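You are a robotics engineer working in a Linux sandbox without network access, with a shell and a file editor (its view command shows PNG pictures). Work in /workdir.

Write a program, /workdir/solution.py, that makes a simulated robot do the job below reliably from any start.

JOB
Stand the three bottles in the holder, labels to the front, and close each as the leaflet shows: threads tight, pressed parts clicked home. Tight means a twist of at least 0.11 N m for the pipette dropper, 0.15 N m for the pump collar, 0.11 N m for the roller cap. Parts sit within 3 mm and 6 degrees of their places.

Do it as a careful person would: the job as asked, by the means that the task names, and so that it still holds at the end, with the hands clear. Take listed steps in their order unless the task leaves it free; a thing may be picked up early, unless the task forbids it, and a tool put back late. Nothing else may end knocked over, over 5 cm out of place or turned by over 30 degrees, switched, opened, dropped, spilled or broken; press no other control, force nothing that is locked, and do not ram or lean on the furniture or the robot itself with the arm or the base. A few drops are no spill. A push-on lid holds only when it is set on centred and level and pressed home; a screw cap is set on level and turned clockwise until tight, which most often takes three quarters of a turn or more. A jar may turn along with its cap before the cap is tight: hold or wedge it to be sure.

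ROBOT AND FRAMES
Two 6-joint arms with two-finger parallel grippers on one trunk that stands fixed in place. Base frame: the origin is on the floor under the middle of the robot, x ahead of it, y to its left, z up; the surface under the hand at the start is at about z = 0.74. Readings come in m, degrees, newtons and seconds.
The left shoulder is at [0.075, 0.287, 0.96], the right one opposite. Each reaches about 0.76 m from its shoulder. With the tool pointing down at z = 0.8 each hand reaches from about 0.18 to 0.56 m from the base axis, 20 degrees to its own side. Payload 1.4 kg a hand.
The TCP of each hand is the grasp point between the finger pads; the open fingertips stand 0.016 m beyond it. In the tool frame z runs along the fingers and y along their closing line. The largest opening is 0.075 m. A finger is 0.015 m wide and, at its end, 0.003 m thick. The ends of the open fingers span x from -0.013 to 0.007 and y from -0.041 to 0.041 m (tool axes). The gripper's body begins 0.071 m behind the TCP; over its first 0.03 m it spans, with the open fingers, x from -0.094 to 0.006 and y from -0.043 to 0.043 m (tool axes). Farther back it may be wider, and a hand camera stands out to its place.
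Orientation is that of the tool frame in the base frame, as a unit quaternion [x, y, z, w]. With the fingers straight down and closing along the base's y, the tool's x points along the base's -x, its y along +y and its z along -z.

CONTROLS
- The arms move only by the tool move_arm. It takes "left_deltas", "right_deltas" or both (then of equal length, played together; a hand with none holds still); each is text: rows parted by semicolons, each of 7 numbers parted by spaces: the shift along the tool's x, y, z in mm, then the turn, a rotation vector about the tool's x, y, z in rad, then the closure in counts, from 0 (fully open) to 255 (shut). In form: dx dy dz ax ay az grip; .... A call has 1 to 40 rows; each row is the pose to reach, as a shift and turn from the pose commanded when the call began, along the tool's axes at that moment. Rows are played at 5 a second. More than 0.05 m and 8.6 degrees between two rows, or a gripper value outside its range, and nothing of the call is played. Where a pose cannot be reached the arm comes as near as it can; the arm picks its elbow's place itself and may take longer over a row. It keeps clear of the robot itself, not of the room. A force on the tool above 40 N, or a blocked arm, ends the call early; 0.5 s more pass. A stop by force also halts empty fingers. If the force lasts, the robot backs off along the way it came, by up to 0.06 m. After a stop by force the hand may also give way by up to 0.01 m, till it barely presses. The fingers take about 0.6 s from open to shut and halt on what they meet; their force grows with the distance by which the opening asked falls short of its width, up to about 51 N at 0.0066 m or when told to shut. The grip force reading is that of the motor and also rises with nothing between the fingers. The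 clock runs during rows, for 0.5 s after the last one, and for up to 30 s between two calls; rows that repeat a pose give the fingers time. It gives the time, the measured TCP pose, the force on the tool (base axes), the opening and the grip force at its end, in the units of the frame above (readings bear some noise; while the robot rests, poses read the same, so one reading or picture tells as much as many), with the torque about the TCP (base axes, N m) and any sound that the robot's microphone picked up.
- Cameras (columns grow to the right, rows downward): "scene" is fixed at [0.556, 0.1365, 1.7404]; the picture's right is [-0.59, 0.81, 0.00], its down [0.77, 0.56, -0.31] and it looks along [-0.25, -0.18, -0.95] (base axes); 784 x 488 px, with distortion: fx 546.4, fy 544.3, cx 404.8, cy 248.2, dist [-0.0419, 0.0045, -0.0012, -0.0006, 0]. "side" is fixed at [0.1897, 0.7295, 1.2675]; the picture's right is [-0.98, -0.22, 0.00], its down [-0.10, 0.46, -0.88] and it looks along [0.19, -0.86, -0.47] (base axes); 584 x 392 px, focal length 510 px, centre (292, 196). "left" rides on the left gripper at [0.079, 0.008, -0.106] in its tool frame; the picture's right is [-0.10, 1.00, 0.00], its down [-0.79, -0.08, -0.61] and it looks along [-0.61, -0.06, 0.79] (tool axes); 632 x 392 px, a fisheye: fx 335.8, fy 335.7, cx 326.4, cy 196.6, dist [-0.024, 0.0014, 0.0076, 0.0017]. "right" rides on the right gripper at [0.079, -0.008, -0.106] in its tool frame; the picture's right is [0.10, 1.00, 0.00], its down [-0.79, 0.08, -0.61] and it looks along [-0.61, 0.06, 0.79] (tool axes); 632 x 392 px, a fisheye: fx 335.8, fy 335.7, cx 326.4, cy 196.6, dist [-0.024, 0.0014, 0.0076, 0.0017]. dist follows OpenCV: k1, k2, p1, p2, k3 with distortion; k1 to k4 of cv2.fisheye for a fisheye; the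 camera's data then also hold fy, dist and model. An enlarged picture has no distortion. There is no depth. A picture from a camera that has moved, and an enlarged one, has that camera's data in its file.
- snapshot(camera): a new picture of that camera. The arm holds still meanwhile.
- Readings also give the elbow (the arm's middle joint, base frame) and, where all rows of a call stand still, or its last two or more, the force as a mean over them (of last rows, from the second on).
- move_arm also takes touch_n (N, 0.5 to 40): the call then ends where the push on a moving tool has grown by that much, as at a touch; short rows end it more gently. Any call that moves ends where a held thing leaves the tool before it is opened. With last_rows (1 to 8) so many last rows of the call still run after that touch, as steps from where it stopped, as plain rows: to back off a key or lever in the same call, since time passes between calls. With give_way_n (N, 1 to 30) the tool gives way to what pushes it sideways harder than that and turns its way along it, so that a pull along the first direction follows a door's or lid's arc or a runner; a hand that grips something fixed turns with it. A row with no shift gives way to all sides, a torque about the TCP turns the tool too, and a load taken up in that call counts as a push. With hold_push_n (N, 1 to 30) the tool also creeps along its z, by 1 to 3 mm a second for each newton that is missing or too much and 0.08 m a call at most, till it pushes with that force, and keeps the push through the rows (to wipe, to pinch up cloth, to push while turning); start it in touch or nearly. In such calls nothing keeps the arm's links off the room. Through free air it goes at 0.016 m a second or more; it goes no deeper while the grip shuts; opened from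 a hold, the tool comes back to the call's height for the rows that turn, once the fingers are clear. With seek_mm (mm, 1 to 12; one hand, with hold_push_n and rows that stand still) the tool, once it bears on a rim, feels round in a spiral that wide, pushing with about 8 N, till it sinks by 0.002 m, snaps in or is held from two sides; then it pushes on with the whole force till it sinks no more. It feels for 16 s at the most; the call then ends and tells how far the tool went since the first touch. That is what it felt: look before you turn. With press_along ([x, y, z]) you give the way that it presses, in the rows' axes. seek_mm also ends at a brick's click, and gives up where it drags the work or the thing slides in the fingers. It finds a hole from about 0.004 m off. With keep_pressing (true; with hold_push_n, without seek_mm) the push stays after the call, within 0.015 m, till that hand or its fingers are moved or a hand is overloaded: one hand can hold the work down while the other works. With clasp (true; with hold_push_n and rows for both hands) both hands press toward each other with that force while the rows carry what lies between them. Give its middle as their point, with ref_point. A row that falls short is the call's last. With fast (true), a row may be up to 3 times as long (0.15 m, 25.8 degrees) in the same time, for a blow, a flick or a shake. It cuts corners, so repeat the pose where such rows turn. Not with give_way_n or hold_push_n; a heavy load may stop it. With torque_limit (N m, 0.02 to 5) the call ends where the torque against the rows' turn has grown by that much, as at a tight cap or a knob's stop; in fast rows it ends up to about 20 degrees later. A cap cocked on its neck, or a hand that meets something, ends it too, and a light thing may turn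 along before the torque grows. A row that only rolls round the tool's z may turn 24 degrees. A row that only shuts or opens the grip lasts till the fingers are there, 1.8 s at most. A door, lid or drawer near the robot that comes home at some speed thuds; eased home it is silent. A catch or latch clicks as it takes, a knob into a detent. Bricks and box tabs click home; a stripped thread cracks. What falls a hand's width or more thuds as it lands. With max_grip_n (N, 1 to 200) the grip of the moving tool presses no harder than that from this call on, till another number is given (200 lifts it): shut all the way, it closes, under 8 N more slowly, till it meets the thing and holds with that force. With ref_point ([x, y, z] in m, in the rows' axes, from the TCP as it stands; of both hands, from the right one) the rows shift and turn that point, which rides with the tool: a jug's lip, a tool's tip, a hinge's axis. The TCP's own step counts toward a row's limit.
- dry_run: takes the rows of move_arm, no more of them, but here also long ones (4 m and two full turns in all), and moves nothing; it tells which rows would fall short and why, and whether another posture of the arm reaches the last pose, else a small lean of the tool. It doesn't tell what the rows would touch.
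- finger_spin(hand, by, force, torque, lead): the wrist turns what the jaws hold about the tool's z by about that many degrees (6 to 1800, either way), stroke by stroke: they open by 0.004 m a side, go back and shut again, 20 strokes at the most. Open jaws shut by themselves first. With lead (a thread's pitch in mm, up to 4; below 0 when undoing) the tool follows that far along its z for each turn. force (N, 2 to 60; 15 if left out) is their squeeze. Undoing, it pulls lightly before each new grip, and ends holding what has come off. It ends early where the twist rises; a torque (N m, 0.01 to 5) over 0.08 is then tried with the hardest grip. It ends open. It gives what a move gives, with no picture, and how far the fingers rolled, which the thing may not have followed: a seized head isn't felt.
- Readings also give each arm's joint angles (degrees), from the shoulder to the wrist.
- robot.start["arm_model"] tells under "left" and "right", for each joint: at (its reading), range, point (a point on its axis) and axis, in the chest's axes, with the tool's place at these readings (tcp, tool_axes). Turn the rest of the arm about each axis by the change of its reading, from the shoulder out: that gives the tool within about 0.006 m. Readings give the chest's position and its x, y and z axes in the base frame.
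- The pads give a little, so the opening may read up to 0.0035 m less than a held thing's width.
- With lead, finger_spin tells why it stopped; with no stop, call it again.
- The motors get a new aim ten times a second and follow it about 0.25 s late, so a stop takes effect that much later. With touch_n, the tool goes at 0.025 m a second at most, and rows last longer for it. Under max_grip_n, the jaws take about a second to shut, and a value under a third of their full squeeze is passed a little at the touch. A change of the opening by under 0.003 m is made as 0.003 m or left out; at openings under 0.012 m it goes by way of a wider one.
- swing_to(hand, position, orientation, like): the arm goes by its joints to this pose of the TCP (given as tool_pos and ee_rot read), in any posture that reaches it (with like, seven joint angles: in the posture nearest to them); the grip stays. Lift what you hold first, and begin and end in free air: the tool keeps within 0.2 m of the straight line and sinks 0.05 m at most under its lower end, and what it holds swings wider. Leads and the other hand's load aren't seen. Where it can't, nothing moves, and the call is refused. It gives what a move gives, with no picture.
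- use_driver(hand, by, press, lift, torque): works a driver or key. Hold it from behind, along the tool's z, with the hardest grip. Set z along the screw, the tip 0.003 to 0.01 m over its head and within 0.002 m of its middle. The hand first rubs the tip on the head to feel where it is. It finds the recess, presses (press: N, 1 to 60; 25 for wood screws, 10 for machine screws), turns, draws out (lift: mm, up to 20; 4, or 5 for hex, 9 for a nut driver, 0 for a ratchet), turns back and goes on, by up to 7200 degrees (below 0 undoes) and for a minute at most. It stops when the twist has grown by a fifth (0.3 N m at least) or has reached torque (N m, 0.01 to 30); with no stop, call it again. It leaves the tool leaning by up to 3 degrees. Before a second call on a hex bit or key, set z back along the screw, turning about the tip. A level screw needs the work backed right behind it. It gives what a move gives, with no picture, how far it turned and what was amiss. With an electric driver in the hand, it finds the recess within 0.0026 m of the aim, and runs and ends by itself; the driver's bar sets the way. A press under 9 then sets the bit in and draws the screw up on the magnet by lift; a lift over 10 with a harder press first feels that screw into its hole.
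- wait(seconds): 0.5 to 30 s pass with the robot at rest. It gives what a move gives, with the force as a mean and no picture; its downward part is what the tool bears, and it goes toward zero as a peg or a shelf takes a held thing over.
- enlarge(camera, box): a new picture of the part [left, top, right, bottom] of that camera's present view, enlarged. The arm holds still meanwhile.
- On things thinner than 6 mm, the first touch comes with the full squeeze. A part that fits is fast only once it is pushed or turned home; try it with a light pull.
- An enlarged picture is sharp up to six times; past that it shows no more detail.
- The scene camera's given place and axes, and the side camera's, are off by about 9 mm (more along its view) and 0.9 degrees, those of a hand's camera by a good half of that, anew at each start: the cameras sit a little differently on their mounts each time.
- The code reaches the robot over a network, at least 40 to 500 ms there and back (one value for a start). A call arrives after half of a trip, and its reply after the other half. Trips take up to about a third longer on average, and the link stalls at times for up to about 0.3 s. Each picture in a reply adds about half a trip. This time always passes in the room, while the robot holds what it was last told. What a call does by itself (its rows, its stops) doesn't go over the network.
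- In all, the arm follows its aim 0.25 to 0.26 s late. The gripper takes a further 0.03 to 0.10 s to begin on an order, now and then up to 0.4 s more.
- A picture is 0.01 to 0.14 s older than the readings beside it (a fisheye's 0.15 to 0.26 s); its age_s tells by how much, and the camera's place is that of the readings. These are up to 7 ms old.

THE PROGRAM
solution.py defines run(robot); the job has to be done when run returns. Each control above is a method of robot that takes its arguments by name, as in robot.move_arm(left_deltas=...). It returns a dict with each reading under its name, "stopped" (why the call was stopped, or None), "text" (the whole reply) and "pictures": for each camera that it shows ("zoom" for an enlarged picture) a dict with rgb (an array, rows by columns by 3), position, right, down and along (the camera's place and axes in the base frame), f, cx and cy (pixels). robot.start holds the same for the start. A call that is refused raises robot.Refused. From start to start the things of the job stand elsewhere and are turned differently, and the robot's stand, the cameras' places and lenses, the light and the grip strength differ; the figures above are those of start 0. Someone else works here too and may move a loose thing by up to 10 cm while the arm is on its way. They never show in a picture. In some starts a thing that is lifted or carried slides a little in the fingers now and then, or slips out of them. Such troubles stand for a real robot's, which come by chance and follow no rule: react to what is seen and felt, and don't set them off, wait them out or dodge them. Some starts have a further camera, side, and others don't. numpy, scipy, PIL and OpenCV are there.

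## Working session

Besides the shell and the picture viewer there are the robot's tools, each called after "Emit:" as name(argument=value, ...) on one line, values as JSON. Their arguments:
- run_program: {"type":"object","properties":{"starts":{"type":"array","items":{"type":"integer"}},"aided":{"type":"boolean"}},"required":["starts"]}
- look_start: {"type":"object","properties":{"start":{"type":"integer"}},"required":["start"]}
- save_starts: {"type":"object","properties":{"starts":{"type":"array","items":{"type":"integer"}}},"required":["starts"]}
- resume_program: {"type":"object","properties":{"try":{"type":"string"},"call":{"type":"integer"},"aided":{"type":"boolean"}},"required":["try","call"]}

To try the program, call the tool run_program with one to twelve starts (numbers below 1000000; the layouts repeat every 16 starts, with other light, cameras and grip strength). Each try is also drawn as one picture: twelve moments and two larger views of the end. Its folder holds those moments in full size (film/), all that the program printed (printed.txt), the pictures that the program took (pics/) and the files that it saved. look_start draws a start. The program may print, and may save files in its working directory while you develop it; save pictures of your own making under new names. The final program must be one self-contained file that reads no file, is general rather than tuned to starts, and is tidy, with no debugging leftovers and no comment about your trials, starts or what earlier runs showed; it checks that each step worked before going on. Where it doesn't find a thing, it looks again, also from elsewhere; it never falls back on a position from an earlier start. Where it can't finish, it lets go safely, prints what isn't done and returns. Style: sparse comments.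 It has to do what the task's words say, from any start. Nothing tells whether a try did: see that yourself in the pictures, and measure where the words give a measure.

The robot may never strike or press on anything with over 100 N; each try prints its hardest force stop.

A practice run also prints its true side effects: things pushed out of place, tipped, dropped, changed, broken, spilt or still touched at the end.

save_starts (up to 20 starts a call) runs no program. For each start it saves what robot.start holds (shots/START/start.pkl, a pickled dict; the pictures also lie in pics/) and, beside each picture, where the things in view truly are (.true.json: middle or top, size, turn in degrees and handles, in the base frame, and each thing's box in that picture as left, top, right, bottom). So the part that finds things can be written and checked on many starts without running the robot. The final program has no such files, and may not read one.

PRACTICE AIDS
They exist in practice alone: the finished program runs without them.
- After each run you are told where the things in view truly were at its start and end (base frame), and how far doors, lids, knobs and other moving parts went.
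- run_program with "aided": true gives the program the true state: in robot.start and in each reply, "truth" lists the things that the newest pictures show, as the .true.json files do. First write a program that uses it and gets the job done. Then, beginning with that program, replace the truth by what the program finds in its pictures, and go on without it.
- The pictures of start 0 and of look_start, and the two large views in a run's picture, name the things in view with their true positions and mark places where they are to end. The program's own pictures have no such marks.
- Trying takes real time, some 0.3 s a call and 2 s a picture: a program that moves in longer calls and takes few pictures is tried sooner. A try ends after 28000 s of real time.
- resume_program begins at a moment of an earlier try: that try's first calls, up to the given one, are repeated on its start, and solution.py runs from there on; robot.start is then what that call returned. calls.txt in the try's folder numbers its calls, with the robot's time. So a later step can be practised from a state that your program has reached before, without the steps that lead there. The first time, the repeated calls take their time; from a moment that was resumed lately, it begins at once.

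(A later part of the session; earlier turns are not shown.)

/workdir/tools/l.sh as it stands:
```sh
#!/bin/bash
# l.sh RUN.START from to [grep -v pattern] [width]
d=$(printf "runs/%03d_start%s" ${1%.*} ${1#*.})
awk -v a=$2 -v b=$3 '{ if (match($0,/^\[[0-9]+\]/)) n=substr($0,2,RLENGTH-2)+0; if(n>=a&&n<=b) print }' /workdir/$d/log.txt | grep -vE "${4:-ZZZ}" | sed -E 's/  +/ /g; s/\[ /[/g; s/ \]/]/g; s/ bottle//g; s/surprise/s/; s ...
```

View /workdir/v/a.jpg

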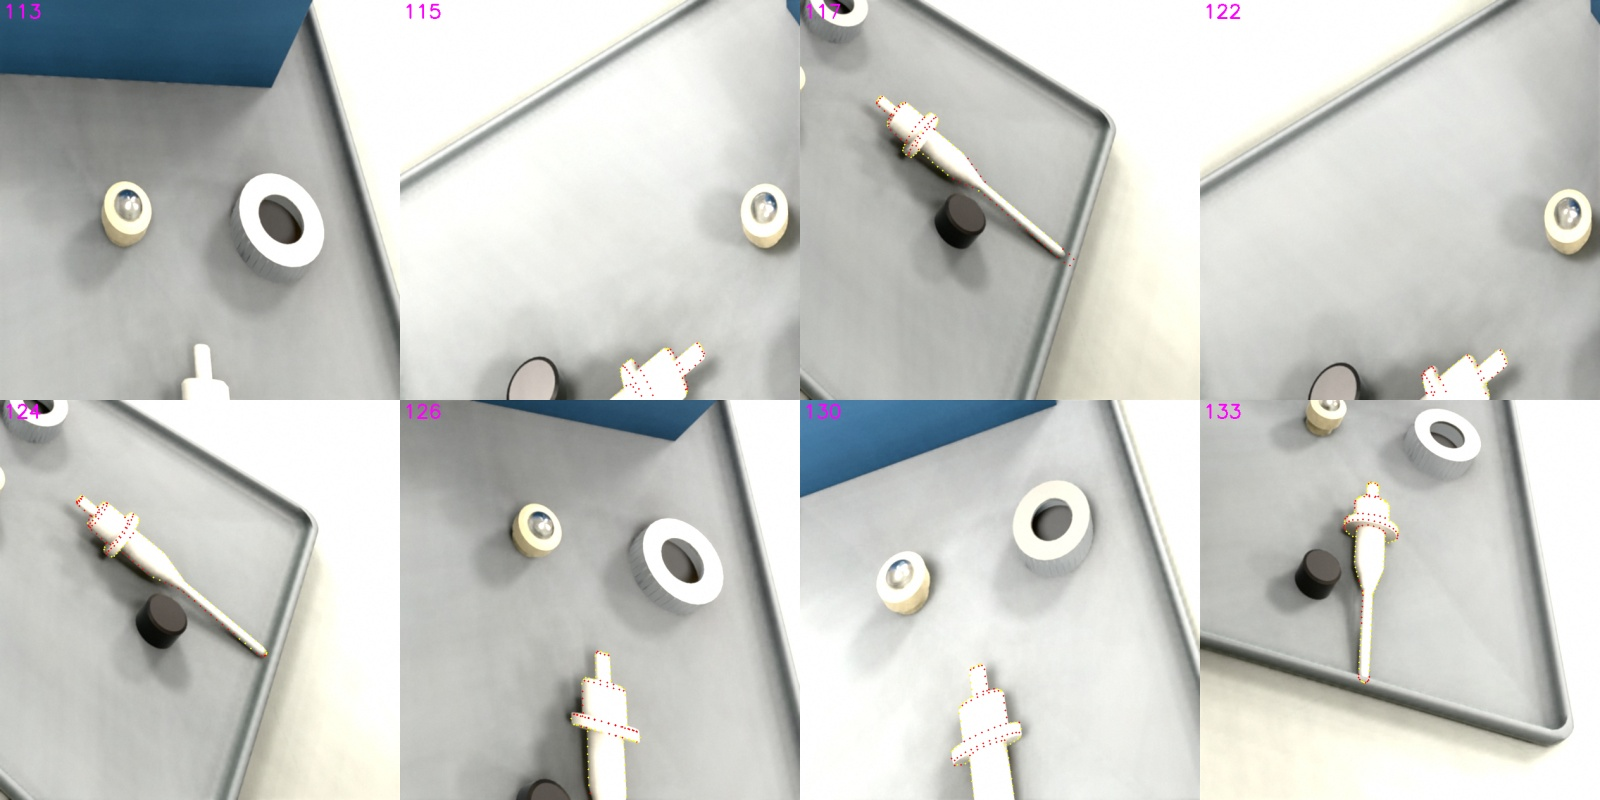

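```bash
cd /workdir; cat src/c_vision.py; sed -n 120,184p src/d_belief.py
```

```text
# ---------------------------------------------------------------- seeing

RAY_STEPS = np.cumsum(0.4 * 1.075 ** np.arange(48))


class Fit:
    """A pose in the camera's frame, what the picture tells of it, and the share of its edges that were found,
    in all and on its weakest side."""

    def __init__(self, T, info, hits, outward):
        self.T, self.info, self.count = T, info, len(hits)
        self.support = float(hits.sum() / max(self.count, 1))
        sides = np.arange(8) * np.pi / 4
        weights = np.maximum(outward @ [np.cos(sides), np.sin(sides)], 0) ** 6
        shares = (hits @ weights + 0.3) / (weights.sum(0) + 1)
        self.weakest = float(shares[weights.sum(0) > 2].min(initial=self.support))


class View:
    """An undistorted picture. Poses that its methods take are in the camera's frame."""

    def __init__(self, rgb, f, centre):
        self.rgb, self.f, self.centre = np.asarray(rgb, np.float32), f, centre
        self.size = np.array(self.rgb.shape[1::-1])
        self.maps = {}
        self.soft = cv2.GaussianBlur(self.rgb, (0, 0), 1.0)
        self.gx = cv2.Sobel(self.soft, cv2.CV_32F, 1, 0, scale=0.125)
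        self.gy = cv2.Sobel(self.soft, cv2.CV_32F, 0, 1, scale=0.125)
        self.slope = np.sqrt((self.gx ** 2 + self.gy ** 2).sum(2))
        self.grain = max(0.35, float(np.percentile(self.slope[::4, ::4], 40)))

    def reduced(self, k):
        """The picture k times smaller, in which only strong edges count."""
        if k > 1 and -k not in self.maps:
            w, h = self.size // k
            rgb = self.rgb[:h * k, :w * k].reshape(h, k, w, k, 3).mean((1, 3))
            small = View(rgb, self.f / k, (self.centre + 0.5) / k - 0.5)
            small.grain = max(small.grain, 0.005 * float(np.percentile(rgb, 80)))
            self.maps[-k] = small
        return self.maps.get(-k, self)

    def project(self, P):
        return P[..., :2] / np.maximum(P[..., 2:], 1.0) * self.f + self.centre

    def on_level(self, camera, uv, z):
        d = np.c_[(uv - self.centre) / self.f, np.ones(len(uv))] @ camera[:3, :3].T
        return camera[:3, 3] + d * (z - camera[2, 3]) / np.minimum(d[:, 2:], -1e-6)

    def shows(self, uv, border=4):
        return ((uv > border) & (uv < self.size - 1 - border)).all(-1)

    def sample(self, image, uv):
        uv = np.asarray(uv, np.float32)
        flat = uv.reshape(len(uv), -1, 2)
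        got = cv2.remap(image, flat[..., 0], flat[..., 1], cv2.INTER_LINEAR, borderMode=cv2.BORDER_REPLICATE)
        return got.reshape(uv.shape[:-1] + image.shape[2:])

    def hidden(self, P, blockers):
        hit, rays = np.zeros(len(P), bool), unit(P)
        for solid, T in blockers:
            middle, radius = bounds(solid)
            ahead = ((P - apply(T, middle)) * rays).sum(1)
            near = (np.linalg.norm(np.cross(rays, apply(T, middle)), axis=1) < radius) & (ahead > -radius) & ~hit
            if near.any():
                ahead = ahead[near, None]
                steps = np.where(ahead > radius, ahead + np.linspace(-radius, radius, len(RAY_STEPS)), RAY_STEPS)
                hit[near] = solid.inside(apply(inv(T), P[near, None] - rays[near, None] * steps[..., None])).any(1)
        return hit

    def visible_edges(self, solid, T, blockers=(), gap=5.0, whole=False):
        P, t = solid.edges(inv(T)[:3, 3], gap * norm(T[:3, 3]) / self.f)
        Q = apply(T, P)
        keep = (self.shows(self.project(Q)) | whole) & (Q[:, 2] > 20)
        keep &= np.linalg.norm(np.cross(unit(Q), t @ T[:3, :3].T), axis=1) > 0.25
        keep[keep] = ~self.hidden(Q[keep], [(solid, T), *blockers])
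        return P[keep], t[keep]

    def outline(self, P, t, T):
        Q = apply(T, P)
        uv = self.project(Q)
        along = unit(self.project(Q + 0.05 * t @ T[:3, :3].T) - uv)
        return Q, uv, np.c_[-along[:, 1], along[:, 0]]

    def nearest_edges(self, uv, n, reach):
        """Along each normal: the offset of the likeliest edge, and how clear that edge is."""
        s = np.arange(-reach - 1, reach + 1.01, 0.5)
        at = uv[:, None] + s[:, None] * n[:, None]
        side = np.c_[n[:, 1], -n[:, 0]][:, None]
        gx = sum(self.sample(self.gx, at + k * side) for k in (-1.5, 0, 1.5)) / 3
        gy = sum(self.sample(self.gy, at + k * side) for k in (-1.5, 0, 1.5)) / 3
        nx, ny = n[:, 0, None, None], n[:, 1, None, None]
        across = np.linalg.norm(gx * nx + gy * ny, axis=2)
        askew = np.linalg.norm(gy * nx - gx * ny, axis=2)
        a, b, c = across[:, :-4], across[:, 2:-2], across[:, 4:]
        peak = (b >= across[:, 1:-3]) & (b > across[:, 3:-1]) & (askew[:, 2:-2] < 0.5 * b)
        clear = np.where(peak, b ** 2 / (b ** 2 + (3 * self.grain) ** 2), 0)
        best = (clear * b ** 0.25 * np.exp(-0.7 * (s[2:-2] / reach) ** 2)).argmax(1)
        rows = np.arange(len(uv))
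        a, b, c = a[rows, best], b[rows, best], c[rows, best]
        shift = np.clip(0.5 * (c - a) / np.maximum(2 * b - a - c, 1e-6), -0.6, 0.6)
        return s[2:-2][best] + shift, clear[rows, best]

    def refine(self, solid, T, prior, mean=None, blockers=(), reach=6.0, gap=4.0):
        """Moves the solid until its edges lie on those of the picture."""
        mean = T if mean is None else mean
        for k, r in enumerate(np.r_[np.geomspace(reach, 2.0, 6), 2.0]):
            if k % 3 == 0:
                P, t = self.visible_edges(solid, T, blockers, gap)
            if len(P) < 8:
                return Fit(T, np.zeros((6, 6)), np.zeros(0), np.zeros((0, 2)))
            Q, uv, n = self.outline(P, t, T)
            off, clear = self.nearest_edges(uv, n, r)
            g = np.c_[n, -(n * Q[:, :2]).sum(1) / Q[:, 2]] * self.f / Q[:, 2:] @ T[:3, :3]
            J = np.c_[g, np.cross(P, g)]
            pull, x = twist(inv(T) @ mean), np.zeros(6)
            for scale in (r / 2, r / 3, r / 4):
                w = clear / (1 + ((off - J @ x) / scale) ** 2) ** 2 * min(1.0, 40 / len(P)) / (0.15 * r) ** 2
                info = J.T @ (w[:, None] * J)
                x = np.linalg.solve(info + prior, J.T @ (w * off) + prior @ pull)
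            T = T @ from_twist(x)
        outward = n * np.sign(((uv - uv.mean(0)) * n).sum(1))[:, None]
        near = np.clip(0.2 * self.f / Q[:, 2], 0.8, 1.3)
        return Fit(T, info, clear * np.exp(-0.5 * ((off - J @ x) / near) ** 2), outward)

    def edge_maps(self, slack):
        """For each of twelve directions: how clear an edge lies within slack pixels."""
        if slack not in self.maps:
            xx, xy, yy = (self.gx ** 2).sum(2), (self.gx * self.gy).sum(2), (self.gy ** 2).sum(2)
            total = xx + yy + 1e-6
            clear = total / (total + (4 * self.grain) ** 2 + 0.5 * cv2.GaussianBlur(total, (0, 0), 2.5))
            disc = cv2.getStructuringElement(cv2.MORPH_ELLIPSE, (2 * slack + 1,) * 2)
            maps = []
            for a in np.arange(12) * np.pi / 12:
                c, s = np.float32(np.cos(a)), np.float32(np.sin(a))
                share = np.square(np.square(np.square((xx * c * c + 2 * xy * c * s + yy * s * s) / total)))
                m = cv2.GaussianBlur(cv2.dilate(clear * share, disc), (0, 0), 0.5 * slack + 0.3)
                m[[0, -1]] = m[:, [0, -1]] = 0.15
                maps.append(m)
            self.maps[slack] = np.array(maps)
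        return self.maps[slack]

    def match(self, solid, T, shifts, slack, blockers=(), most=120, whole=False):
        """How well the solid's edges agree with the picture for each of many shifts of it."""
        P, t = self.visible_edges(solid, T, blockers, max(4.0, 4 * bounds(solid)[1] * self.f / norm(T[:3, 3]) / most), whole)
        if len(P) < 8:
            return np.zeros(len(shifts))
        some = np.unique(np.linspace(0, len(P) - 1, most).astype(int))
        Q, _, n = self.outline(P[some], t[some], T)
        which = np.round(np.arctan2(n[:, 1], n[:, 0]) * 12 / np.pi).astype(int) % 12
        uv = np.clip(self.project(Q + shifts[:, None]) + 0.5, 0, self.size - 1).astype(int)
        return self.edge_maps(slack)[which, uv[..., 1], uv[..., 0]].mean(1)

    def search(self, solid, T, cov, blockers=(), tries=3):
        """Fits the solid at the places that match best among those that the covariance allows."""
        middle, radius = bounds(solid)
        centre = apply(T, middle)
        ray, pixel = unit(centre), centre[2] / self.f
        side = unit(np.cross([0, 1, 0], ray))
        axes = np.array([side, np.cross(ray, side), ray])
        A = axes @ T[:3, :3] @ adjoint(pose(-middle))[:3]
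        S = A @ cov @ A.T
        slope = np.linalg.solve(S[:2, :2], S[:2, 2])
        within = 3.5 * np.sqrt(np.diag(S)[:2]) + 2.0
        slack = int(np.clip(round(within.max() / pixel / 25), 1, 4))
        step = max(1.5 * slack * pixel, within.max() / 30)
        deep = step * norm(centre) / radius
        grid = np.stack(np.meshgrid(*(np.arange(-int(w / s), int(w / s) + 1) * s for w, s in (
            (within[0], step), (within[1], step), (3 * np.sqrt(S[2, 2] - slope @ S[:2, 2]), deep)))), -1)
        grid[..., 2] += grid[..., :2] @ slope
        shifts = grid.reshape(-1, 3) @ axes
        values, ways = np.linalg.eigh(cov[3:, 3:] * ([[1, 1, 0], [1, 1, 0], [0, 0, 0]] if isinstance(solid, Lathe) else 1))
        turns = [np.zeros(3)]
        for sigma, way in zip(np.sqrt(values[1:]), ways.T[1:]):
            n = min(2, int(sigma * radius / pixel / (3 + 2 * slack)))
            turns = [v + way * k * 2 * sigma / (n + 0.5) for v in turns for k in range(-n, n + 1)]
        starts = [T @ turned(np.eye(4), v, middle) for v in turns]
        score = np.array([self.match(solid, start, shifts, slack, blockers).reshape(grid.shape[:3]) for start in starts])
        tops = np.flatnonzero((score == ndimage.maximum_filter(score, (1, 3, 3, 3))) & (score >= 0.85 * score.max()))
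        tops = tops[np.argsort(-score.ravel()[tops])[:tries]]
        prior = np.linalg.inv(2 * cov)
        fits = [self.refine(solid, shifted(starts[i // len(shifts)], shifts[i % len(shifts)]), prior, T, blockers, 4.0 + slack)
                for i in tops]
        return max(fits, key=lambda fit: fit.support)


def as_view(picture):
    return View(picture["rgb"], float(picture["f"]), np.array([picture["cx"], picture["cy"]]) - 0.5)


def camera_pose(picture):
    axes = np.array([picture["right"], picture["down"], picture["along"]], float).T
    return pose(np.array(picture["position"], float) * 1000, Rotation.from_matrix(axes).as_matrix())
    def pose(self):
        return self.origin() @ self.chain.fk(self.q + self.errors.sum(0))

    def jacobian(self):
        _, points, axes = self.chain.frames(self.q + self.errors.sum(0))
        J = self.foot.jacobian()
        J[:, self.at] = np.tile(adjoint(self.origin()) @ np.c_[np.cross(points, axes), axes].T, 3)
        return J

    def correct(self, step):
        self.errors = self.errors + step.reshape(3, 6)

    def forget(self, wandering, play, scale=1.0):
        """Keeps these shares of what is known of the two errors that change."""
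        keep, cov = np.r_[np.ones(6), np.full(6, wandering), play], self.belief.cov
        cov[self.at] *= keep[:, None]
        cov[:, self.at] *= keep
        self.loosen(np.diag((1 - keep ** 2) * (scale * self.ERRORS.ravel()) ** 2))
        self.errors = self.errors * keep.reshape(3, 6)

    def moved_to(self, q):
        self.forget(np.exp(-norm(q - self.q) / 0.7), np.abs(q - self.q) < 0.3 * DEG)
        self.q = q


class Sighting:
    """What a picture shows of a solid where its frame is thought to be. Slips are frames that may have moved
    unseen, each with a covariance."""

    def __init__(self, view, camera, frame, solid, blockers=(), slips=()):
        self.frame, self.slips, self.support, self.surprise = frame, slips, 0.0, 0.0
        T, H, _ = frame.belief.relative(camera, frame)
        H[:3, frame.size.at] += inv(T)[:3, 3:]
        T[:3, 3] /= 1 + frame.size.share
        cov = H @ frame.belief.cov @ H.T + doubt(0.1, 0.1, 0.1, 0.1)
        cov += sum(H[:, slipped.at] @ slip @ H[:, slipped.at].T for slipped, slip in slips)
        middle, radius = bounds(solid)
        centre = apply(T, middle)
        if centre[2] < 30 or not view.shows(view.project(centre), -radius * view.f / centre[2] / 2):
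            return
        self.fit = fit = view.search(solid, T, cov, blockers)
        ray, pixel = unit(centre) @ T[:3, :3], centre[2] / view.f
        floor = doubt(0.2 * pixel, 0.2 * pixel, *[np.hypot(0.25 * pixel / radius / DEG, 0.08)] * 2)
        floor[:3, :3] += np.outer(ray, ray) * (norm(centre) * (0.25 * pixel / radius + 0.0008)) ** 2
        A, prior = adjoint(pose(middle)), np.linalg.inv(cov)
        soften = np.linalg.inv(np.eye(6) + fit.info @ A @ floor @ A.T)
        info, pull = soften @ fit.info, soften @ (fit.info + prior / 2) @ twist(inv(T) @ fit.T)
        step = np.linalg.solve(prior + info, pull)
        self.surprise, self.lesson = np.sqrt(step @ prior @ step), (H, info, pull)
        if fit.count >= (45 if slips else 15) and self.surprise < 7:
            self.support = fit.support
        self.note = ('  fit', getattr(frame, 'name', 'fingers'), 'SLIP' * bool(slips), 'sup %.2f weak %.2f n %d surprise %.1f' % (fit.support, fit.weakest, fit.count, self.surprise), np.r_[step[:3], step[3:] / DEG], 'size %.1f%%' % (100 * frame.size.share))  #D
        self.drawn = [solid, fit.T, False, blockers]; DBG['draw'].append(self.drawn)  #D

    def beats(self, other, least):
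        """A fit counts for less if it is of less of the outline, or is less likely than another that would do."""
        share = min(1.0, self.fit.count / other.fit.count / 0.85) if self.support and other.support else 1.0
        margin = 0.06 + 0.02 * (self.surprise ** 2 - other.surprise ** 2) * (other.support >= least)
        return self.support * share > other.support + max(margin, -0.02)

    def learn(self):
        self.drawn[2] = True; dbg(*self.note)  #D
        for slipped, slip in self.slips:
            slipped.loosen(slip)
        self.frame.belief.update(*self.lesson)
```

```bash
cd /workdir; sed -n 150,175p src/f_arm.py; cat exp/off.py; cat exp/lostchk.py
```

```text
    def line(self, T, step=12.0):
        """Joint angles along the straight way to T."""
        A = self.tool.pose()
        x = twist(inv(A) @ T)
        n = int(max(norm(x[:3]) / step, norm(x[3:]) / (6 * DEG))) + 1
        return [self.reach(between(A, T, (i + 1) / n)) for i in range(n)]

    def picture(self, point, span):
        """An enlarged picture that is about span wide at the point."""
        x, y, z = apply(inv(self.camera.pose()), point)
        size = np.array(self.lens["rgb"].shape[1::-1])
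        angle = np.arctan2(np.hypot(x, y), z)
        bent = angle * (1 + np.polyval([*self.lens["dist"][::-1], 0], angle ** 2))
        middle = self.lens["f"] * bent * unit([x, y]) + [self.lens["cx"], self.lens["cy"]]
        share = np.clip(2 * self.lens["f"] * np.arctan(span / 2 / norm([x, y, z])) / size[0], 1 / 6, 0.75)
        half = size * share / 2
        middle = np.clip(middle, [half[0], 8], size - [half[0], 8])
        half[1] = min(half[1], middle[1], size[1] - middle[1])
        box = [int(v) for v in (*(middle - half), *(middle + half))]
        for _ in range(2):
            picture = self.cell.call("enlarge", camera=self.side, box=box)["pictures"]["zoom"]
            if norm((camera_pose(picture) - self.chain.fk(self.q) @ self.mount)[:3, 3]) < 2.2:
                break
            dbg('  STILL MOVING', (camera_pose(picture) - self.chain.fk(self.q) @ self.mount)[:3, 3])  #D
            self.cell.call("wait", seconds=0.5)
        return as_view(picture)
import sys; sys.path.insert(0,'/workdir')
from tools.lib import *
import os,json,time
SRC=sorted(glob.glob('/workdir/src/*.py'))
for f in SRC: exec(compile(open(f).read(),f,'exec'),globals())
exec(open('/workdir/exp/dev.py').read().split("def MARK")[0])
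out=[]
def dbg(*a): out.append(' '.join('%.2f'%x if isinstance(x,(float,np.floating)) else str(x) for x in a))
def dump(*a): pass
def MARK(*a): pass
RUNS=['16','17.0','17.3','17.20','17.5','17.23','17.8','17.28','17.9','17.26']
def start_of(r):
    s=[x for k,c,x in load(r) if k=='start'][0]
    for p in s['pictures'].values(): p['rgb']=np.zeros((392,632,3),np.uint8)
    return s
def cell_at(r,p):
    class R: start=start_of(r)
    c=Cell(R);restore(c,pickle.loads(zlib.decompress(p['state'])));return c
def view_of(p,arm):
    return as_view(dict(p,rgb=p['rgb']))
exec(open('/workdir/exp/lostpics.py').read().split("if __name__")[0])
def lookout(*a): return True
verbose='v' in sys.argv
for a in sys.argv[1:]:
    if a=='v': continue
    r,_,sel=a.partition(':');P={p['n']:p for p in pics(r)};LV=lost_views(r);ns=[x[0] for x in LV]
    for k,(n,want,ai) in enumerate(LV):
        if sel and n not in eval('[%s]'%sel): continue
        c=cell_at(r,P[n]);arm=c.arms[ai];v=view_of(P[n],arm);out.clear();DBG['truth']=P[n]['truth'];t0=time.time()
        for t in c.things.values(): t.missed=False;t.glimpses=[]
        zs=[z for z in range(n+1,n+8) if z in P and norm(np.array(P[z]['position'])-P[n]['position'])<0.0015 and z not in ns]
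        def picture(point,span):
            if span==380: return v
            Z=[]
            for z in zs:
                w=view_of(P[z],arm);uv=w.project(apply(inv(arm.camera.pose()),point))
                if w.shows(uv,(span-30)/2.6*w.f/400): Z.append((norm(uv-w.centre),z))
            if not Z: out.append('  (no zoom)');return v
            return view_of(P[min(Z)[1]],arm)
        arm.picture=picture
        look_over(c,arm,v.on_level(arm.camera.pose(),v.centre[None],TABLE)[0],[c.things[w] for w in want],0.56)
        print(r,n,want,'%.0fs'%(time.time()-t0),'nozoom'*('  (no zoom)' in out),[l for l in out if 'FOUND' in l or 'GLIMP' in l] or TRUTH(want[0]))
        if verbose:
            for l in out:
                if 'guesses' in l or 'rivals' in l: print('    ',l.replace(' bottle','').replace('np.float64','')[:420])
```

```bash
cd /workdir; bash tools/l.sh 37.70 376 504 "settle|pic |LOOK|guesses|rivals|NOT SEEN white|NOT SEEN holder|fit (holder|rack|grey|white|collar|ball|button|cap|cover|green|blue|brown|dropper)" 150 | grep -v "fit pump\|hover\|close in" | head -70
```

```text
[376] FOUND pump [356.72 -382.45 753.09] [0.98 0.03 0.18] <pump [352 -384 732 770] y-71 t82>
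[376] PLAN direct pump 14.670 here 10.271 there 1.735
[376] PLAN pump 14.670 right h 9 lean -17 spin 0 bank 0 via None
[376] PLAN direct pump 14.670 here 10.271 there 1.735
[376] PLAN pump 14.670 right h 9 lean -17 spin 0 bank 0 via None
[385] gripped 18.600 from 38.700 rows 7 force 23.900
[386] gripped 18.600 from 18.600 rows 3 force 24.000
[386] TROUBLE the fingers missed the pump
[390] ===== pump t=939 real 1269
[390] PLAN direct pump 26.339 here 20.279 there 1.737
[390] PLAN pump 26.339 right h 9 lean -9 spin 0 bank 0 via None
[390] PLAN direct pump 26.339 here 20.279 there 1.737
[390] PLAN pump 26.339 right h 9 lean -9 spin 0 bank 0 via None
[392] NOT SEEN pump SLIP sup 0.30 weak 0.18 n 240 s 1.6 [2.41 -8.78 5.57 8.4 -0.54 -1.66]
[392] TROUBLE the pump isn't where it should be
[395] ===== pump t=957 real 1292
[398] GLIMPSED pump [365.31 -387.4 753.55] [0.98 -0.03 0.19] <pump [352 -388 734 768] y51 t82>
[412] GLIMPSED pump [357.71 -387.71 752.08] [0.98 -0.07 0.17] <pump [352 -388 734 768] y51 t82>
[415] FOUND pump [356.67 -387.55 751.88] [0.98 -0.08 0.17] <pump [352 -388 734 768] y51 t82>
[415] PLAN direct pump 38.863 here 30.300 there 1.737
[415] PLAN pump 38.863 right h 9 lean -9 spin 0 bank 0 via None
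[415] PLAN direct pump 38.863 here 30.300 there 1.737
[415] PLAN pump 38.863 right h 9 lean -9 spin 0 bank 0 via None
[421] gripped 18.200 from 37.600 rows 6 force 21.800
[422] gripped 18.200 from 18.200 rows 3 force 21.100
[422] TROUBLE the fingers missed the pump
[425] ===== pump t=1079 real 1453
[425] PLAN direct pump 50.404 here 40.286 there 1.737
[425] PLAN pump 49.608 right h 9 lean 8 spin 0 bank 0 via (array([384.96, -400.31, 744.72]), 280)
[425] PLAN direct pump 50.404 here 40.286 there 1.737
[425] PLAN pump 49.359 right h 9 lean 8 spin 0 bank 0 via (array([358.77, -387.99, 744.23]), 300)
[433] gripped 12.000 from 38.200 rows 7 force 20.900
[435] ===== held pump t=1105 real 1484
[439] put down 1.691 [-1.9 1.8 4.] <pump [374 -372 742 765] y6 t90>
[442] left pump [384.04 -389.72 757.11] [60.55 67.8 -67.38] <pump [373 -370 734 768] y-26 t82>
[442] ===== pump t=1117 real 1498
[442] PLAN direct pump 43.411 here 40.596 there 1.746
[442] PLAN pump 43.411 right h 9 lean -24 spin 0 bank 0 via None
[442] PLAN direct pump 43.411 here 40.596 there 1.746
[442] PLAN pump 43.411 right h 9 lean -24 spin 0 bank 0 via None
[450] gripped 18.200 from 32.000 rows 5 force 22.500
[451] gripped 18.200 from 18.200 rows 3 force 22.500
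[451] TROUBLE the fingers missed the pump
[454] ===== pump t=1144 real 1521
[454] PLAN direct pump 53.924 here 50.614 there 1.743
[454] PLAN pump 53.924 right h 9 lean -30 spin 0 bank 0 via None
[454] PLAN direct pump 53.924 here 50.614 there 1.743
[454] PLAN pump 53.924 right h 9 lean -30 spin 0 bank 0 via None
[462] TEXT ['stopped in row 5 (right hand): the held thing left the tool; the commanded pose is now the measured one']
[462] TROUBLE the right arm was stopped: stopped in row 5 (right hand): the held thing left the tool; the commanded pose is now the measured one
[466] ===== pump t=1170 real 1545
[466] PLAN direct pump 64.518 here 60.598 there 1.736
[466] PLAN pump 64.518 right h 9 lean -36 spin 0 bank 0 via None
[466] PLAN direct pump 64.518 here 60.598 there 1.736
[466] PLAN pump 64.518 right h 9 lean -36 spin 0 bank 0 via None
[474] TEXT ['stopped in row 6 (right hand): the held thing left the tool; the commanded pose is now the measured one']
[474] TROUBLE the right arm was stopped: stopped in row 6 (right hand): the held thing left the tool; the commanded pose is now the measured one
[478] ===== pump t=1194 real 1567
[478] PLAN direct pump 75.268 here 70.748 there 1.739
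[478] PLAN pump 75.268 right h 9 lean 34 spin 180 bank 0 via None
[478] PLAN direct pump 75.268 here 70.748 there 1.739
[478] PLAN pump 75.268 right h 9 lean 34 spin 180 bank 0 via None
[486] gripped 11.800 from 37.800 rows 6 force 24.000
[488] ===== held pump t=1219 real 1590
[488] turn 150.000 cost 2.724 rise 21.333
[491] ===== over pump t=1227 real 1601
[491] turn 150.000 cost 2.717 rise 21.333
[494] line up [-0.9 0.2] aim [0. 0.] gap 14.676 tilt [-2.76 -0.04 0.59] <pump [432 -126 840 920] y120 t2> <green [429 -126 754 828] y-63 t0>
[495] swung in [-1.94 -4.41 47.53] entry 58 [-4. 1. 2.1] lag [0.01 1. -0.07 -0.2 0.02 0.02]
[496] seen [-1.51 -4.81 53.77] <pump [425 -126 815 895] y120 t2> <green [429 -127 754 828] y-63 t1>
```

```bash
cd /workdir; sed -n 95,249p src/g_plan.py | grep -v "#D"
```

```text
def posture_cost(arm, room, T, opening, lift):
    cost = strain(arm, T)
    if np.isfinite(cost):
        cost = max(cost, strain(arm, raised(T, lift)))
    if np.isfinite(cost):
        gap, body = room.clearance(T, opening)
        cost += np.inf if gap < -3 else 0.06 * max(0, 9 - gap) ** 2 + 8 * max(0, 1.5 - gap)
        cost += 0.0008 * max(0, 60 - body) ** 2
    return cost


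def lean_cost(lean):
    return ((lean - 12 * DEG) / (17 * DEG)) ** 2


def spin_costs(arm, room, T, hold, lean, lift, spins=SPINS):
    return np.array([posture_cost(arm, room, hold.tool(T, spin, lean), hold.opening, lift) for spin in spins])


def seating_costs(arm, room, seat, hold, in_hand, turns):
    """What it costs to bring a part to its seat at each turn about its axis, and at what height it is let go.
    Held from the side, it may go in part way only."""
    highest = max(seat.rest, seat.entry - np.clip(0.6 * seat.entry, 4, 26))
    rises = np.linspace(seat.rest, highest, 2 + int((highest - seat.rest) / 15)) if hold.side else np.zeros(1)
    costs = np.array([[posture_cost(arm, room, seat.pose(rise, turn) @ inv(in_hand), hold.opening, seat.clear + 22 - rise)
                       + 0.08 * rise for turn in turns] for rise in rises])
    return costs.min(0), rises[costs.argmin(0)]


def seat_turns(seat, hold):
    return SPINS if not seat.keyed else SPINS[::9] if hold.side else SPINS[:1]


def lift_for(part):
    return 14 + (max(0, part.parent.top() - part.bottom()) if isinstance(part.parent, Thing) else 0)


def rested(part, hold, spot, turn=0.0):
    """The part's pose when it is put down level, the way up that it is held, with its hold over the spot."""
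    heading = bearing(part.pose()[:3, 2 if hold.side else 0]) + turn
    T = pose(R=rot_z(heading) @ rot([0, hold.side * np.pi / 2, 0]))
    return shifted(T, spot - [*hold.pad(T)[:2], apply(T, part.hull)[:, 2].min()])


def free_turns(room, part, hold, spot):
    return np.array([room.tree.query(apply(rested(part, hold, spot, a), part.skin[::5]))[0].min() > 9 for a in SPINS])


def taking_cost(room, grasp):
    """What it costs to take a part so. A lying part is taken with a bank where that is much easier."""
    arm, hold, part = grasp.arm, grasp.hold, grasp.part
    options = []
    for bank in BANKS if hold.side else BANKS[:1]:
        grasp.bank = bank
        openings = grasp.width() + np.array([13, 1][:1 + hold.side])
        cost = max(posture_cost(arm, room, grasp.tool(), opening, lift_for(part)) for opening in openings) + 16 * abs(bank)
        options.append((cost + 5 * (np.isfinite(cost) and room.blinds(arm, grasp.tool())), bank))
    cost, grasp.bank = min(options)
    failed = [g for g in part.setbacks if g.hold is hold]
    return cost + sum(10 * hold.side + 2.5 * (g.arm is arm and abs(g.lean - grasp.lean) < 0.1) for g in failed)


def standing_costs(arm, room, hold, in_hand, spots):
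    """The least cost of standing a bottle on its foot from a side hold, and its pose there. It may be let go
    a little short of upright, and rocks the rest of the way."""
    best = np.inf, None
    spots = [spot for spot in spots if np.linalg.norm((room.points - spot)[:, :2], axis=1).min() > 30]
    for tilt in (0, 9 * DEG) if in_hand[2, 2] < -0.3 else ():
        leaning = pose(14 * tilt * UP, rot(tilt * unit(np.cross(UP, in_hand[2, :3]))))
        for T in (pose(spot, rot_z(turn)) @ leaning for spot in spots for turn in SPINS):
            tool = T @ inv(in_hand)
            cost = posture_cost(arm, room, tool, hold.opening, 25) + 9 * tilt
            if cost < best[0]:
                cost += np.clip(-room.within(apply(tool, [0, 0, -130])) / 15, 0, 6)
                best = min(best, (cost, T), key=lambda option: option[0])
    return best


def plan_carry(cell, part, without=(), aside=False):
    """The cost, the grasp to take a part with, and where to put it down if it doesn't go straight to its seat."""
    room, seat, spots = cell.room(part, *without), cell.seats[part.name], cell.spots(part, not aside)
    T = part.pose() if stands(part.pose()) else unrolled(part.pose())
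    ways = [(arm, hold, lean) for arm in cell.arms for hold in part.holds() for lean in LEANS if hold.side or lean > -0.2]
    here, there = np.full((2, len(ways), len(SPINS)), np.inf)
    fallen, grasps, stood = part.name in BOTTLES and not stands(T), {}, {}
    for i, (arm, hold, lean) in enumerate(ways):
        for s in np.arange(len(SPINS))[hold.spins]:
            grasps[i, s] = Grasp(arm, part, hold, SPINS[s], lean)
            here[i, s] = taking_cost(room, grasps[i, s])
            in_hand = inv(hold.tool(T, SPINS[s], lean)) @ T
            if fallen:
                there[i, s], stood[i, s] = standing_costs(arm, room, hold, in_hand, spots[not aside:])
            elif not (seat.base.home or seat.base is cell.holder):
                there[i, s] = 0
            elif s == 0 or hold.side or seat.keyed:
                there[i, s] = seating_costs(arm, room, seat, hold, in_hand, seat_turns(seat, hold))[0].min()
            else:
                there[i, s] = there[i, 0]
        for costs in (here, there):
            costs[i] += (hold.cost + lean_cost(lean) * (0.3 if hold.side else 1)) / 2
    direct = here + there + (np.inf if aside and not fallen else 0)
    best = direct.min(), direct.argmin(), None
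    relay = best[0] > 4 + here.min() + there.min() and (part.name != "pump" or not stands(T))
    for spot in spots if relay else ():
        free = {hold: free_turns(room, part, hold, spot) for hold in part.holds()}
        middle = np.full(here.shape, np.inf)
        for i, (arm, hold, lean) in enumerate(ways):
            if free[hold].any() and np.isfinite(min(here[i].min(), there[i].min())):
                middle[i] = spin_costs(arm, room, rested(part, hold, spot), hold, lean, 14) + lean_cost(lean) / 2
        allowed = np.array([np.where(free[hold], 0, np.inf) for _, hold, _ in ways])
        for k in range(len(SPINS)):
            first, second = (ends + np.roll(middle, -k, 1) for ends in (here + allowed[:, k, None], there))
            cost = first.min() + second.min() + 4 + 3 * (not cell.in_tray(spot))
            if cost < best[0]:
                best = cost, first.argmin(), (spot, SPINS[k])
    cost, (way, s), via = best[0], divmod(best[1], len(SPINS)), best[2]
    return cost, grasps[way, s], rested(part, ways[way][1], *via) if via else stood.get((way, s))


def plan_leg(cell, part):
    """The next carry on a part's way to its seat. That may be to set aside a neighbour that is in the way."""
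    cost, *leg = plan_carry(cell, part)
    mine = cKDTree(part.points())
    for other in cell.things.values():
        gap = mine.query(other.points())[0].min() if other.loose() and other is not part else np.inf
        leans_on = gap < 3.5 and not stands(other.pose()) and other.centre()[2] > part.centre()[2]
        if leans_on or (gap < 20 and cost > 14 and plan_carry(cell, part, [other])[0] < cost - 10):
            price, *aside = plan_carry(cell, other, aside=True)
            if price < cost + 25 * leans_on:
                return aside
    if not np.isfinite(cost):
        raise Stuck("no arm can take the %s to its place" % part.name)
    return leg


def plan_strokes(cell, part, most):
    """A grasp from above, and the sweep that turns the part farthest from there at little strain, up to most."""
    room, hold, best = cell.room(part), HOLDS[part.name][0], (np.inf,)
    for arm in cell.arms:
        for lean in LEANS[LEANS >= 0]:
            costs = np.full(len(SPINS), np.inf)
            costs[hold.spins] = spin_costs(arm, room, part.pose(), hold, lean, 30, SPINS[hold.spins])
            for n in range(4, 1 + round(most / SPINS[1])) if most else [0]:
                cost = np.max([np.roll(costs, k) for k in range(n + 1)], 0) + lean_cost(lean) + 40 / (n + 1)
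                if cost.min() < best[0]:
                    best = cost.min(), Grasp(arm, part, hold, SPINS[cost.argmin()], lean), n * SPINS[1]
    if len(best) == 1:
        raise Failed("no arm can fasten the %s" % part.name)
    return best[1:]
```

```bash
cd /workdir; cat exp/drop.py; echo ------; cat exp/drop2.py; echo -----; sed -n 1,94p src/g_plan.py | grep -v "#D"
```

```text
class Enough(Exception): pass
_attempt=attempt
def attempt(cell,step,*a):
    t=_attempt(cell,step,*a)
    if t:
        DBG['troubles']=DBG.get('troubles',0)+1;print('[%d]'%DBG['calls'],t)
        if DBG['troubles']>=MAXTROUBLE: raise Enough()
    return t
def run(robot):
    c=begin(robot);DBG['keep']=KEEP
    P={n:18 for n in(*BOTTLES,*CLOSURES) if ONLY is None or n in ONLY};tr={}
    todo=[('survey',lambda:attempt(c,survey))]*(not RESUME)+[('work',lambda:work(c,P,tr)),('inspect',lambda:attempt(c,inspect)),('work2',lambda:work(c,P,tr))]
    steps(c,*todo,('park',lambda:[c.park(a) for a in c.arms]))
    print('not home',[n for n in P if not c.things[n].home],'t=%.0f'%DBG.get('clock',0))
KEEP=True
ONLY=None
MAXTROUBLE=8

DROPS=list(BOTTLES)
ONLY=list(BOTTLES)
MAXTROUBLE=12
_play=Arm.play
_travel=Cell.travel
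def travel(self,arm,goal,opening=None):
    p=arm.held
    if p and p.name in DROPS and not(RESUME and 0):
        DROPS.remove(p.name);k=int(np.random.default_rng(int(abs(arm.q).sum()*1e5)).integers(4,9))
        def play(aims,openings=None,**o):
            del arm.play
            n=min(k,len(aims)-2);_play(arm,aims[:n+1],[0]*(n-1)+[arm.width+8]*2);_play(arm,[aims[n]]*3,[0]*3)
            raise Failed('dropped %s in row %d'%(p.name,n))
        arm.play=play
    _travel(self,arm,goal,opening)
Cell.travel=travel
------
class Enough(Exception): pass
_attempt=attempt
def attempt(cell,step,*a):
    t=_attempt(cell,step,*a)
    if t:
        DBG['troubles']=DBG.get('troubles',0)+1;print('[%d]'%DBG['calls'],t)
        if DBG['troubles']>=MAXTROUBLE: raise Enough()
    return t
def run(robot):
    c=begin(robot);DBG['keep']=KEEP
    P={n:18 for n in(*BOTTLES,*CLOSURES) if ONLY is None or n in ONLY};tr={}
    todo=[('survey',lambda:attempt(c,survey))]*(not RESUME)+[('work',lambda:work(c,P,tr)),('inspect',lambda:attempt(c,inspect)),('work2',lambda:work(c,P,tr))]
    steps(c,*todo,('park',lambda:[c.park(a) for a in c.arms]))
    print('not home',[n for n in P if not c.things[n].home],'t=%.0f'%DBG.get('clock',0))
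KEEP=True
ONLY=None
MAXTROUBLE=8
MAXTROUBLE=14
PLANNED={(390,-100):['wiper','collar'],(476,-91):['dropper','button'],(426,-129):['pump','cover'],(478,-116):['ball','cap','wiper']}
DROPS=[]
_begin=begin
def begin(robot):
    c=_begin(robot);h=DBG['truth'].get('holder',dict(centre=[0,0]));DROPS.extend(sum([v for k,v in PLANNED.items() if norm(np.array(h['centre'][:2])*1000-k)<4],[]));print('drops',DROPS);return c
_play=Arm.play
_travel=Cell.travel
def travel(self,arm,goal,opening=None):
    p=arm.held
    if p and p.name in DROPS and not(RESUME and 0):
        DROPS.remove(p.name);k=int(np.random.default_rng(int(abs(arm.q).sum()*1e5)).integers(4,9))
        def play(aims,openings=None,**o):
            del arm.play
            n=min(k,len(aims)-2);_play(arm,aims[:n+1],[0]*(n-1)+[arm.width+8]*2);_play(arm,[aims[n]]*3,[0]*3)
            raise Failed('dropped %s in row %d'%(p.name,n))
        arm.play=play
    _travel(self,arm,goal,opening)
Cell.travel=travel
-----
# ---------------------------------------------------------------- planning

SPINS = np.arange(36) * 10 * DEG
LEANS = np.array([-36, -30, -24, -17, -9, 0, 8, 15, 22, 28, 34, 40, 46]) * DEG
BANKS = np.array([0, -16, 16, -30, 30]) * DEG

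# The hand as boxes (x from, x to, y from, y to, z from, z to), with y to either side; a finger's y counts from its pad.
FINGER_BOXES = np.array([[-9, 6, 0, 3.5, 11, TIP], [-14, 6, 0, 4.5, 6, 11], [-23, 6, 0, 6.5, -4, 6],
                         [-32, 6, 0, 9, -14, -4], [-48, 7, 0, 16, -30, -14], [-70, 8, 0, 26, -55, -30]], float)
BODY_BOXES = np.array([[-100, 12, 0, 62, -135, -52], [-92, 4, 0, 48, -240, -135],
                       [60, 112, 0, 30, -142, -90], [0, 70, 0, 22, -150, -105]], float)
CORNERS = np.array([[x, y, z] for x in (0, 1) for y in (2, 3) for z in (4, 5)])


def hand_boxes(opening):
    return np.vstack([FINGER_BOXES + np.array([0, 0, 1, 1, 0, 0]) * opening / 2, BODY_BOXES])


def hand_corners(T, opening):
    corners = hand_boxes(opening)[:, CORNERS]
    return apply(T, np.concatenate([corners, corners * [1, -1, 1]], 1))


class Room:
    """What a hand has to keep clear of: the things, the table, and the leaflet that leans back behind the things."""

    def __init__(self, things, without=()):
        resting = [t for t in things if t.known and not isinstance(t.parent.parent, Joints)]
        self.points = np.vstack([t.points() for t in resting if t not in without] + [np.zeros((1, 3))])
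        self.tree = cKDTree(self.points)
        self.backs = np.array([[*t.centre()[:2], apply(t.pose(), t.hull)[:, 0].max()] for t in resting] + [[0, 0, 0]])
        self.least_back = min([back for t, back in zip(resting, self.backs[:, 2]) if t.name in FIXTURES] + [700])
        corners = [apply(t.pose(), t.hull)[:, :2] for t in resting if t.name in FIXTURES] or [np.eye(3, 2)]
        self.fence = cv2.convexHull(np.vstack(corners).astype(np.float32))

    def within(self, point):
        """How far a point lies inside the piece of table that holder and trays span; beyond it other things may stand."""
        return cv2.pointPolygonTest(self.fence, (float(point[0]), float(point[1])), True)

    def leaflet_gap(self, P):
        near = np.linalg.norm(self.backs[:, :2] - P[0, :2], axis=1) < 150
        foot = self.backs[near, 2].max(initial=self.least_back) + 25
        return (foot + 0.36 * (P[:, 2] - TABLE) - P[:, 0]).min()

    def blinds(self, arm, T):
        """Whether something would stand between the hand's camera and its fingers."""
        line = np.linspace(arm.mount[:3, 3], [0, 0, TIP - 6], 22)[:-3]
        return self.tree.query(apply(T, line))[0].min() < 5

    def clearance(self, T, opening):
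        """The least gap round the hand, and the height of its body over the table."""
        boxes, corners = hand_boxes(opening), hand_corners(T, opening)
        P = apply(inv(T), self.points[self.points[:, 2] > corners[..., 2].min() - 9])
        P[:, 1] = np.abs(P[:, 1])
        P = P[(P[:, 1] < 72) & (np.abs(P[:, 0] - 6) < 116) & (P[:, 2] < 26), None]
        outside = np.maximum(boxes[:, ::2] - P, P - boxes[:, 1::2])
        gaps = np.linalg.norm(np.maximum(outside, 0), axis=2) + np.minimum(outside.max(2), 0)
        tips, body = corners[:4, :, 2].min() - TABLE, corners[4:, :, 2].min() - TABLE
        return min(gaps.min(initial=20), tips + 2, body - 9, self.leaflet_gap(corners.reshape(-1, 3))), body


class Grasp:
    """An arm's hold on a part, with the hand's spin about the upright, its lean and its bank."""

    def __init__(self, arm, part, hold, spin, lean, bank=0.0):
        self.arm, self.part, self.hold, self.spin, self.lean, self.bank = arm, part, hold, spin, lean, bank

    def tool(self, turn=0.0):
        return self.hold.tool(self.part.pose(), self.spin + turn, self.lean, self.bank)

    def pad(self):
        return self.hold.pad(self.part.pose())

    def width(self):
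        """A square bottle is wider when it is taken with a bank."""
        return self.hold.width + 22 * abs(self.bank) * (self.part.name in BOTTLES)


def trunk_gap(T):
    """How far the gripper's housing stays from the stand that carries the shoulders."""
    x, y, z = hand_corners(T, 0)[len(FINGER_BOXES):].reshape(-1, 3).T
    return np.sqrt((x - 44) ** 2 + np.maximum(np.abs(y) - 403, 0) ** 2 + np.maximum(z - 815, 0) ** 2).min() - 130


def strain(arm, T):
    """What it costs the arm to take a pose; without end if it can't."""
    q = arm.solve(T)
    room = -1 if q is None else arm.chain.room(q) / DEG
    gap = trunk_gap(T) if room >= 0.5 and T[0, 3] < 420 else np.inf
    if room < 0.5 or gap < 0:
        return np.inf
    near_end = 0.1 * max(0, 13 - room) + 6 * max(0, 3.5 - room) + 0.01 * max(0, 25 - gap) ** 2
    stretch = np.interp(q[2] / DEG, [-62, -44, -30], [3.5, 0.5, 0])
    return near_end + stretch + 0.25 * q[5] ** 2 + 0.3 * q[4] ** 2
```

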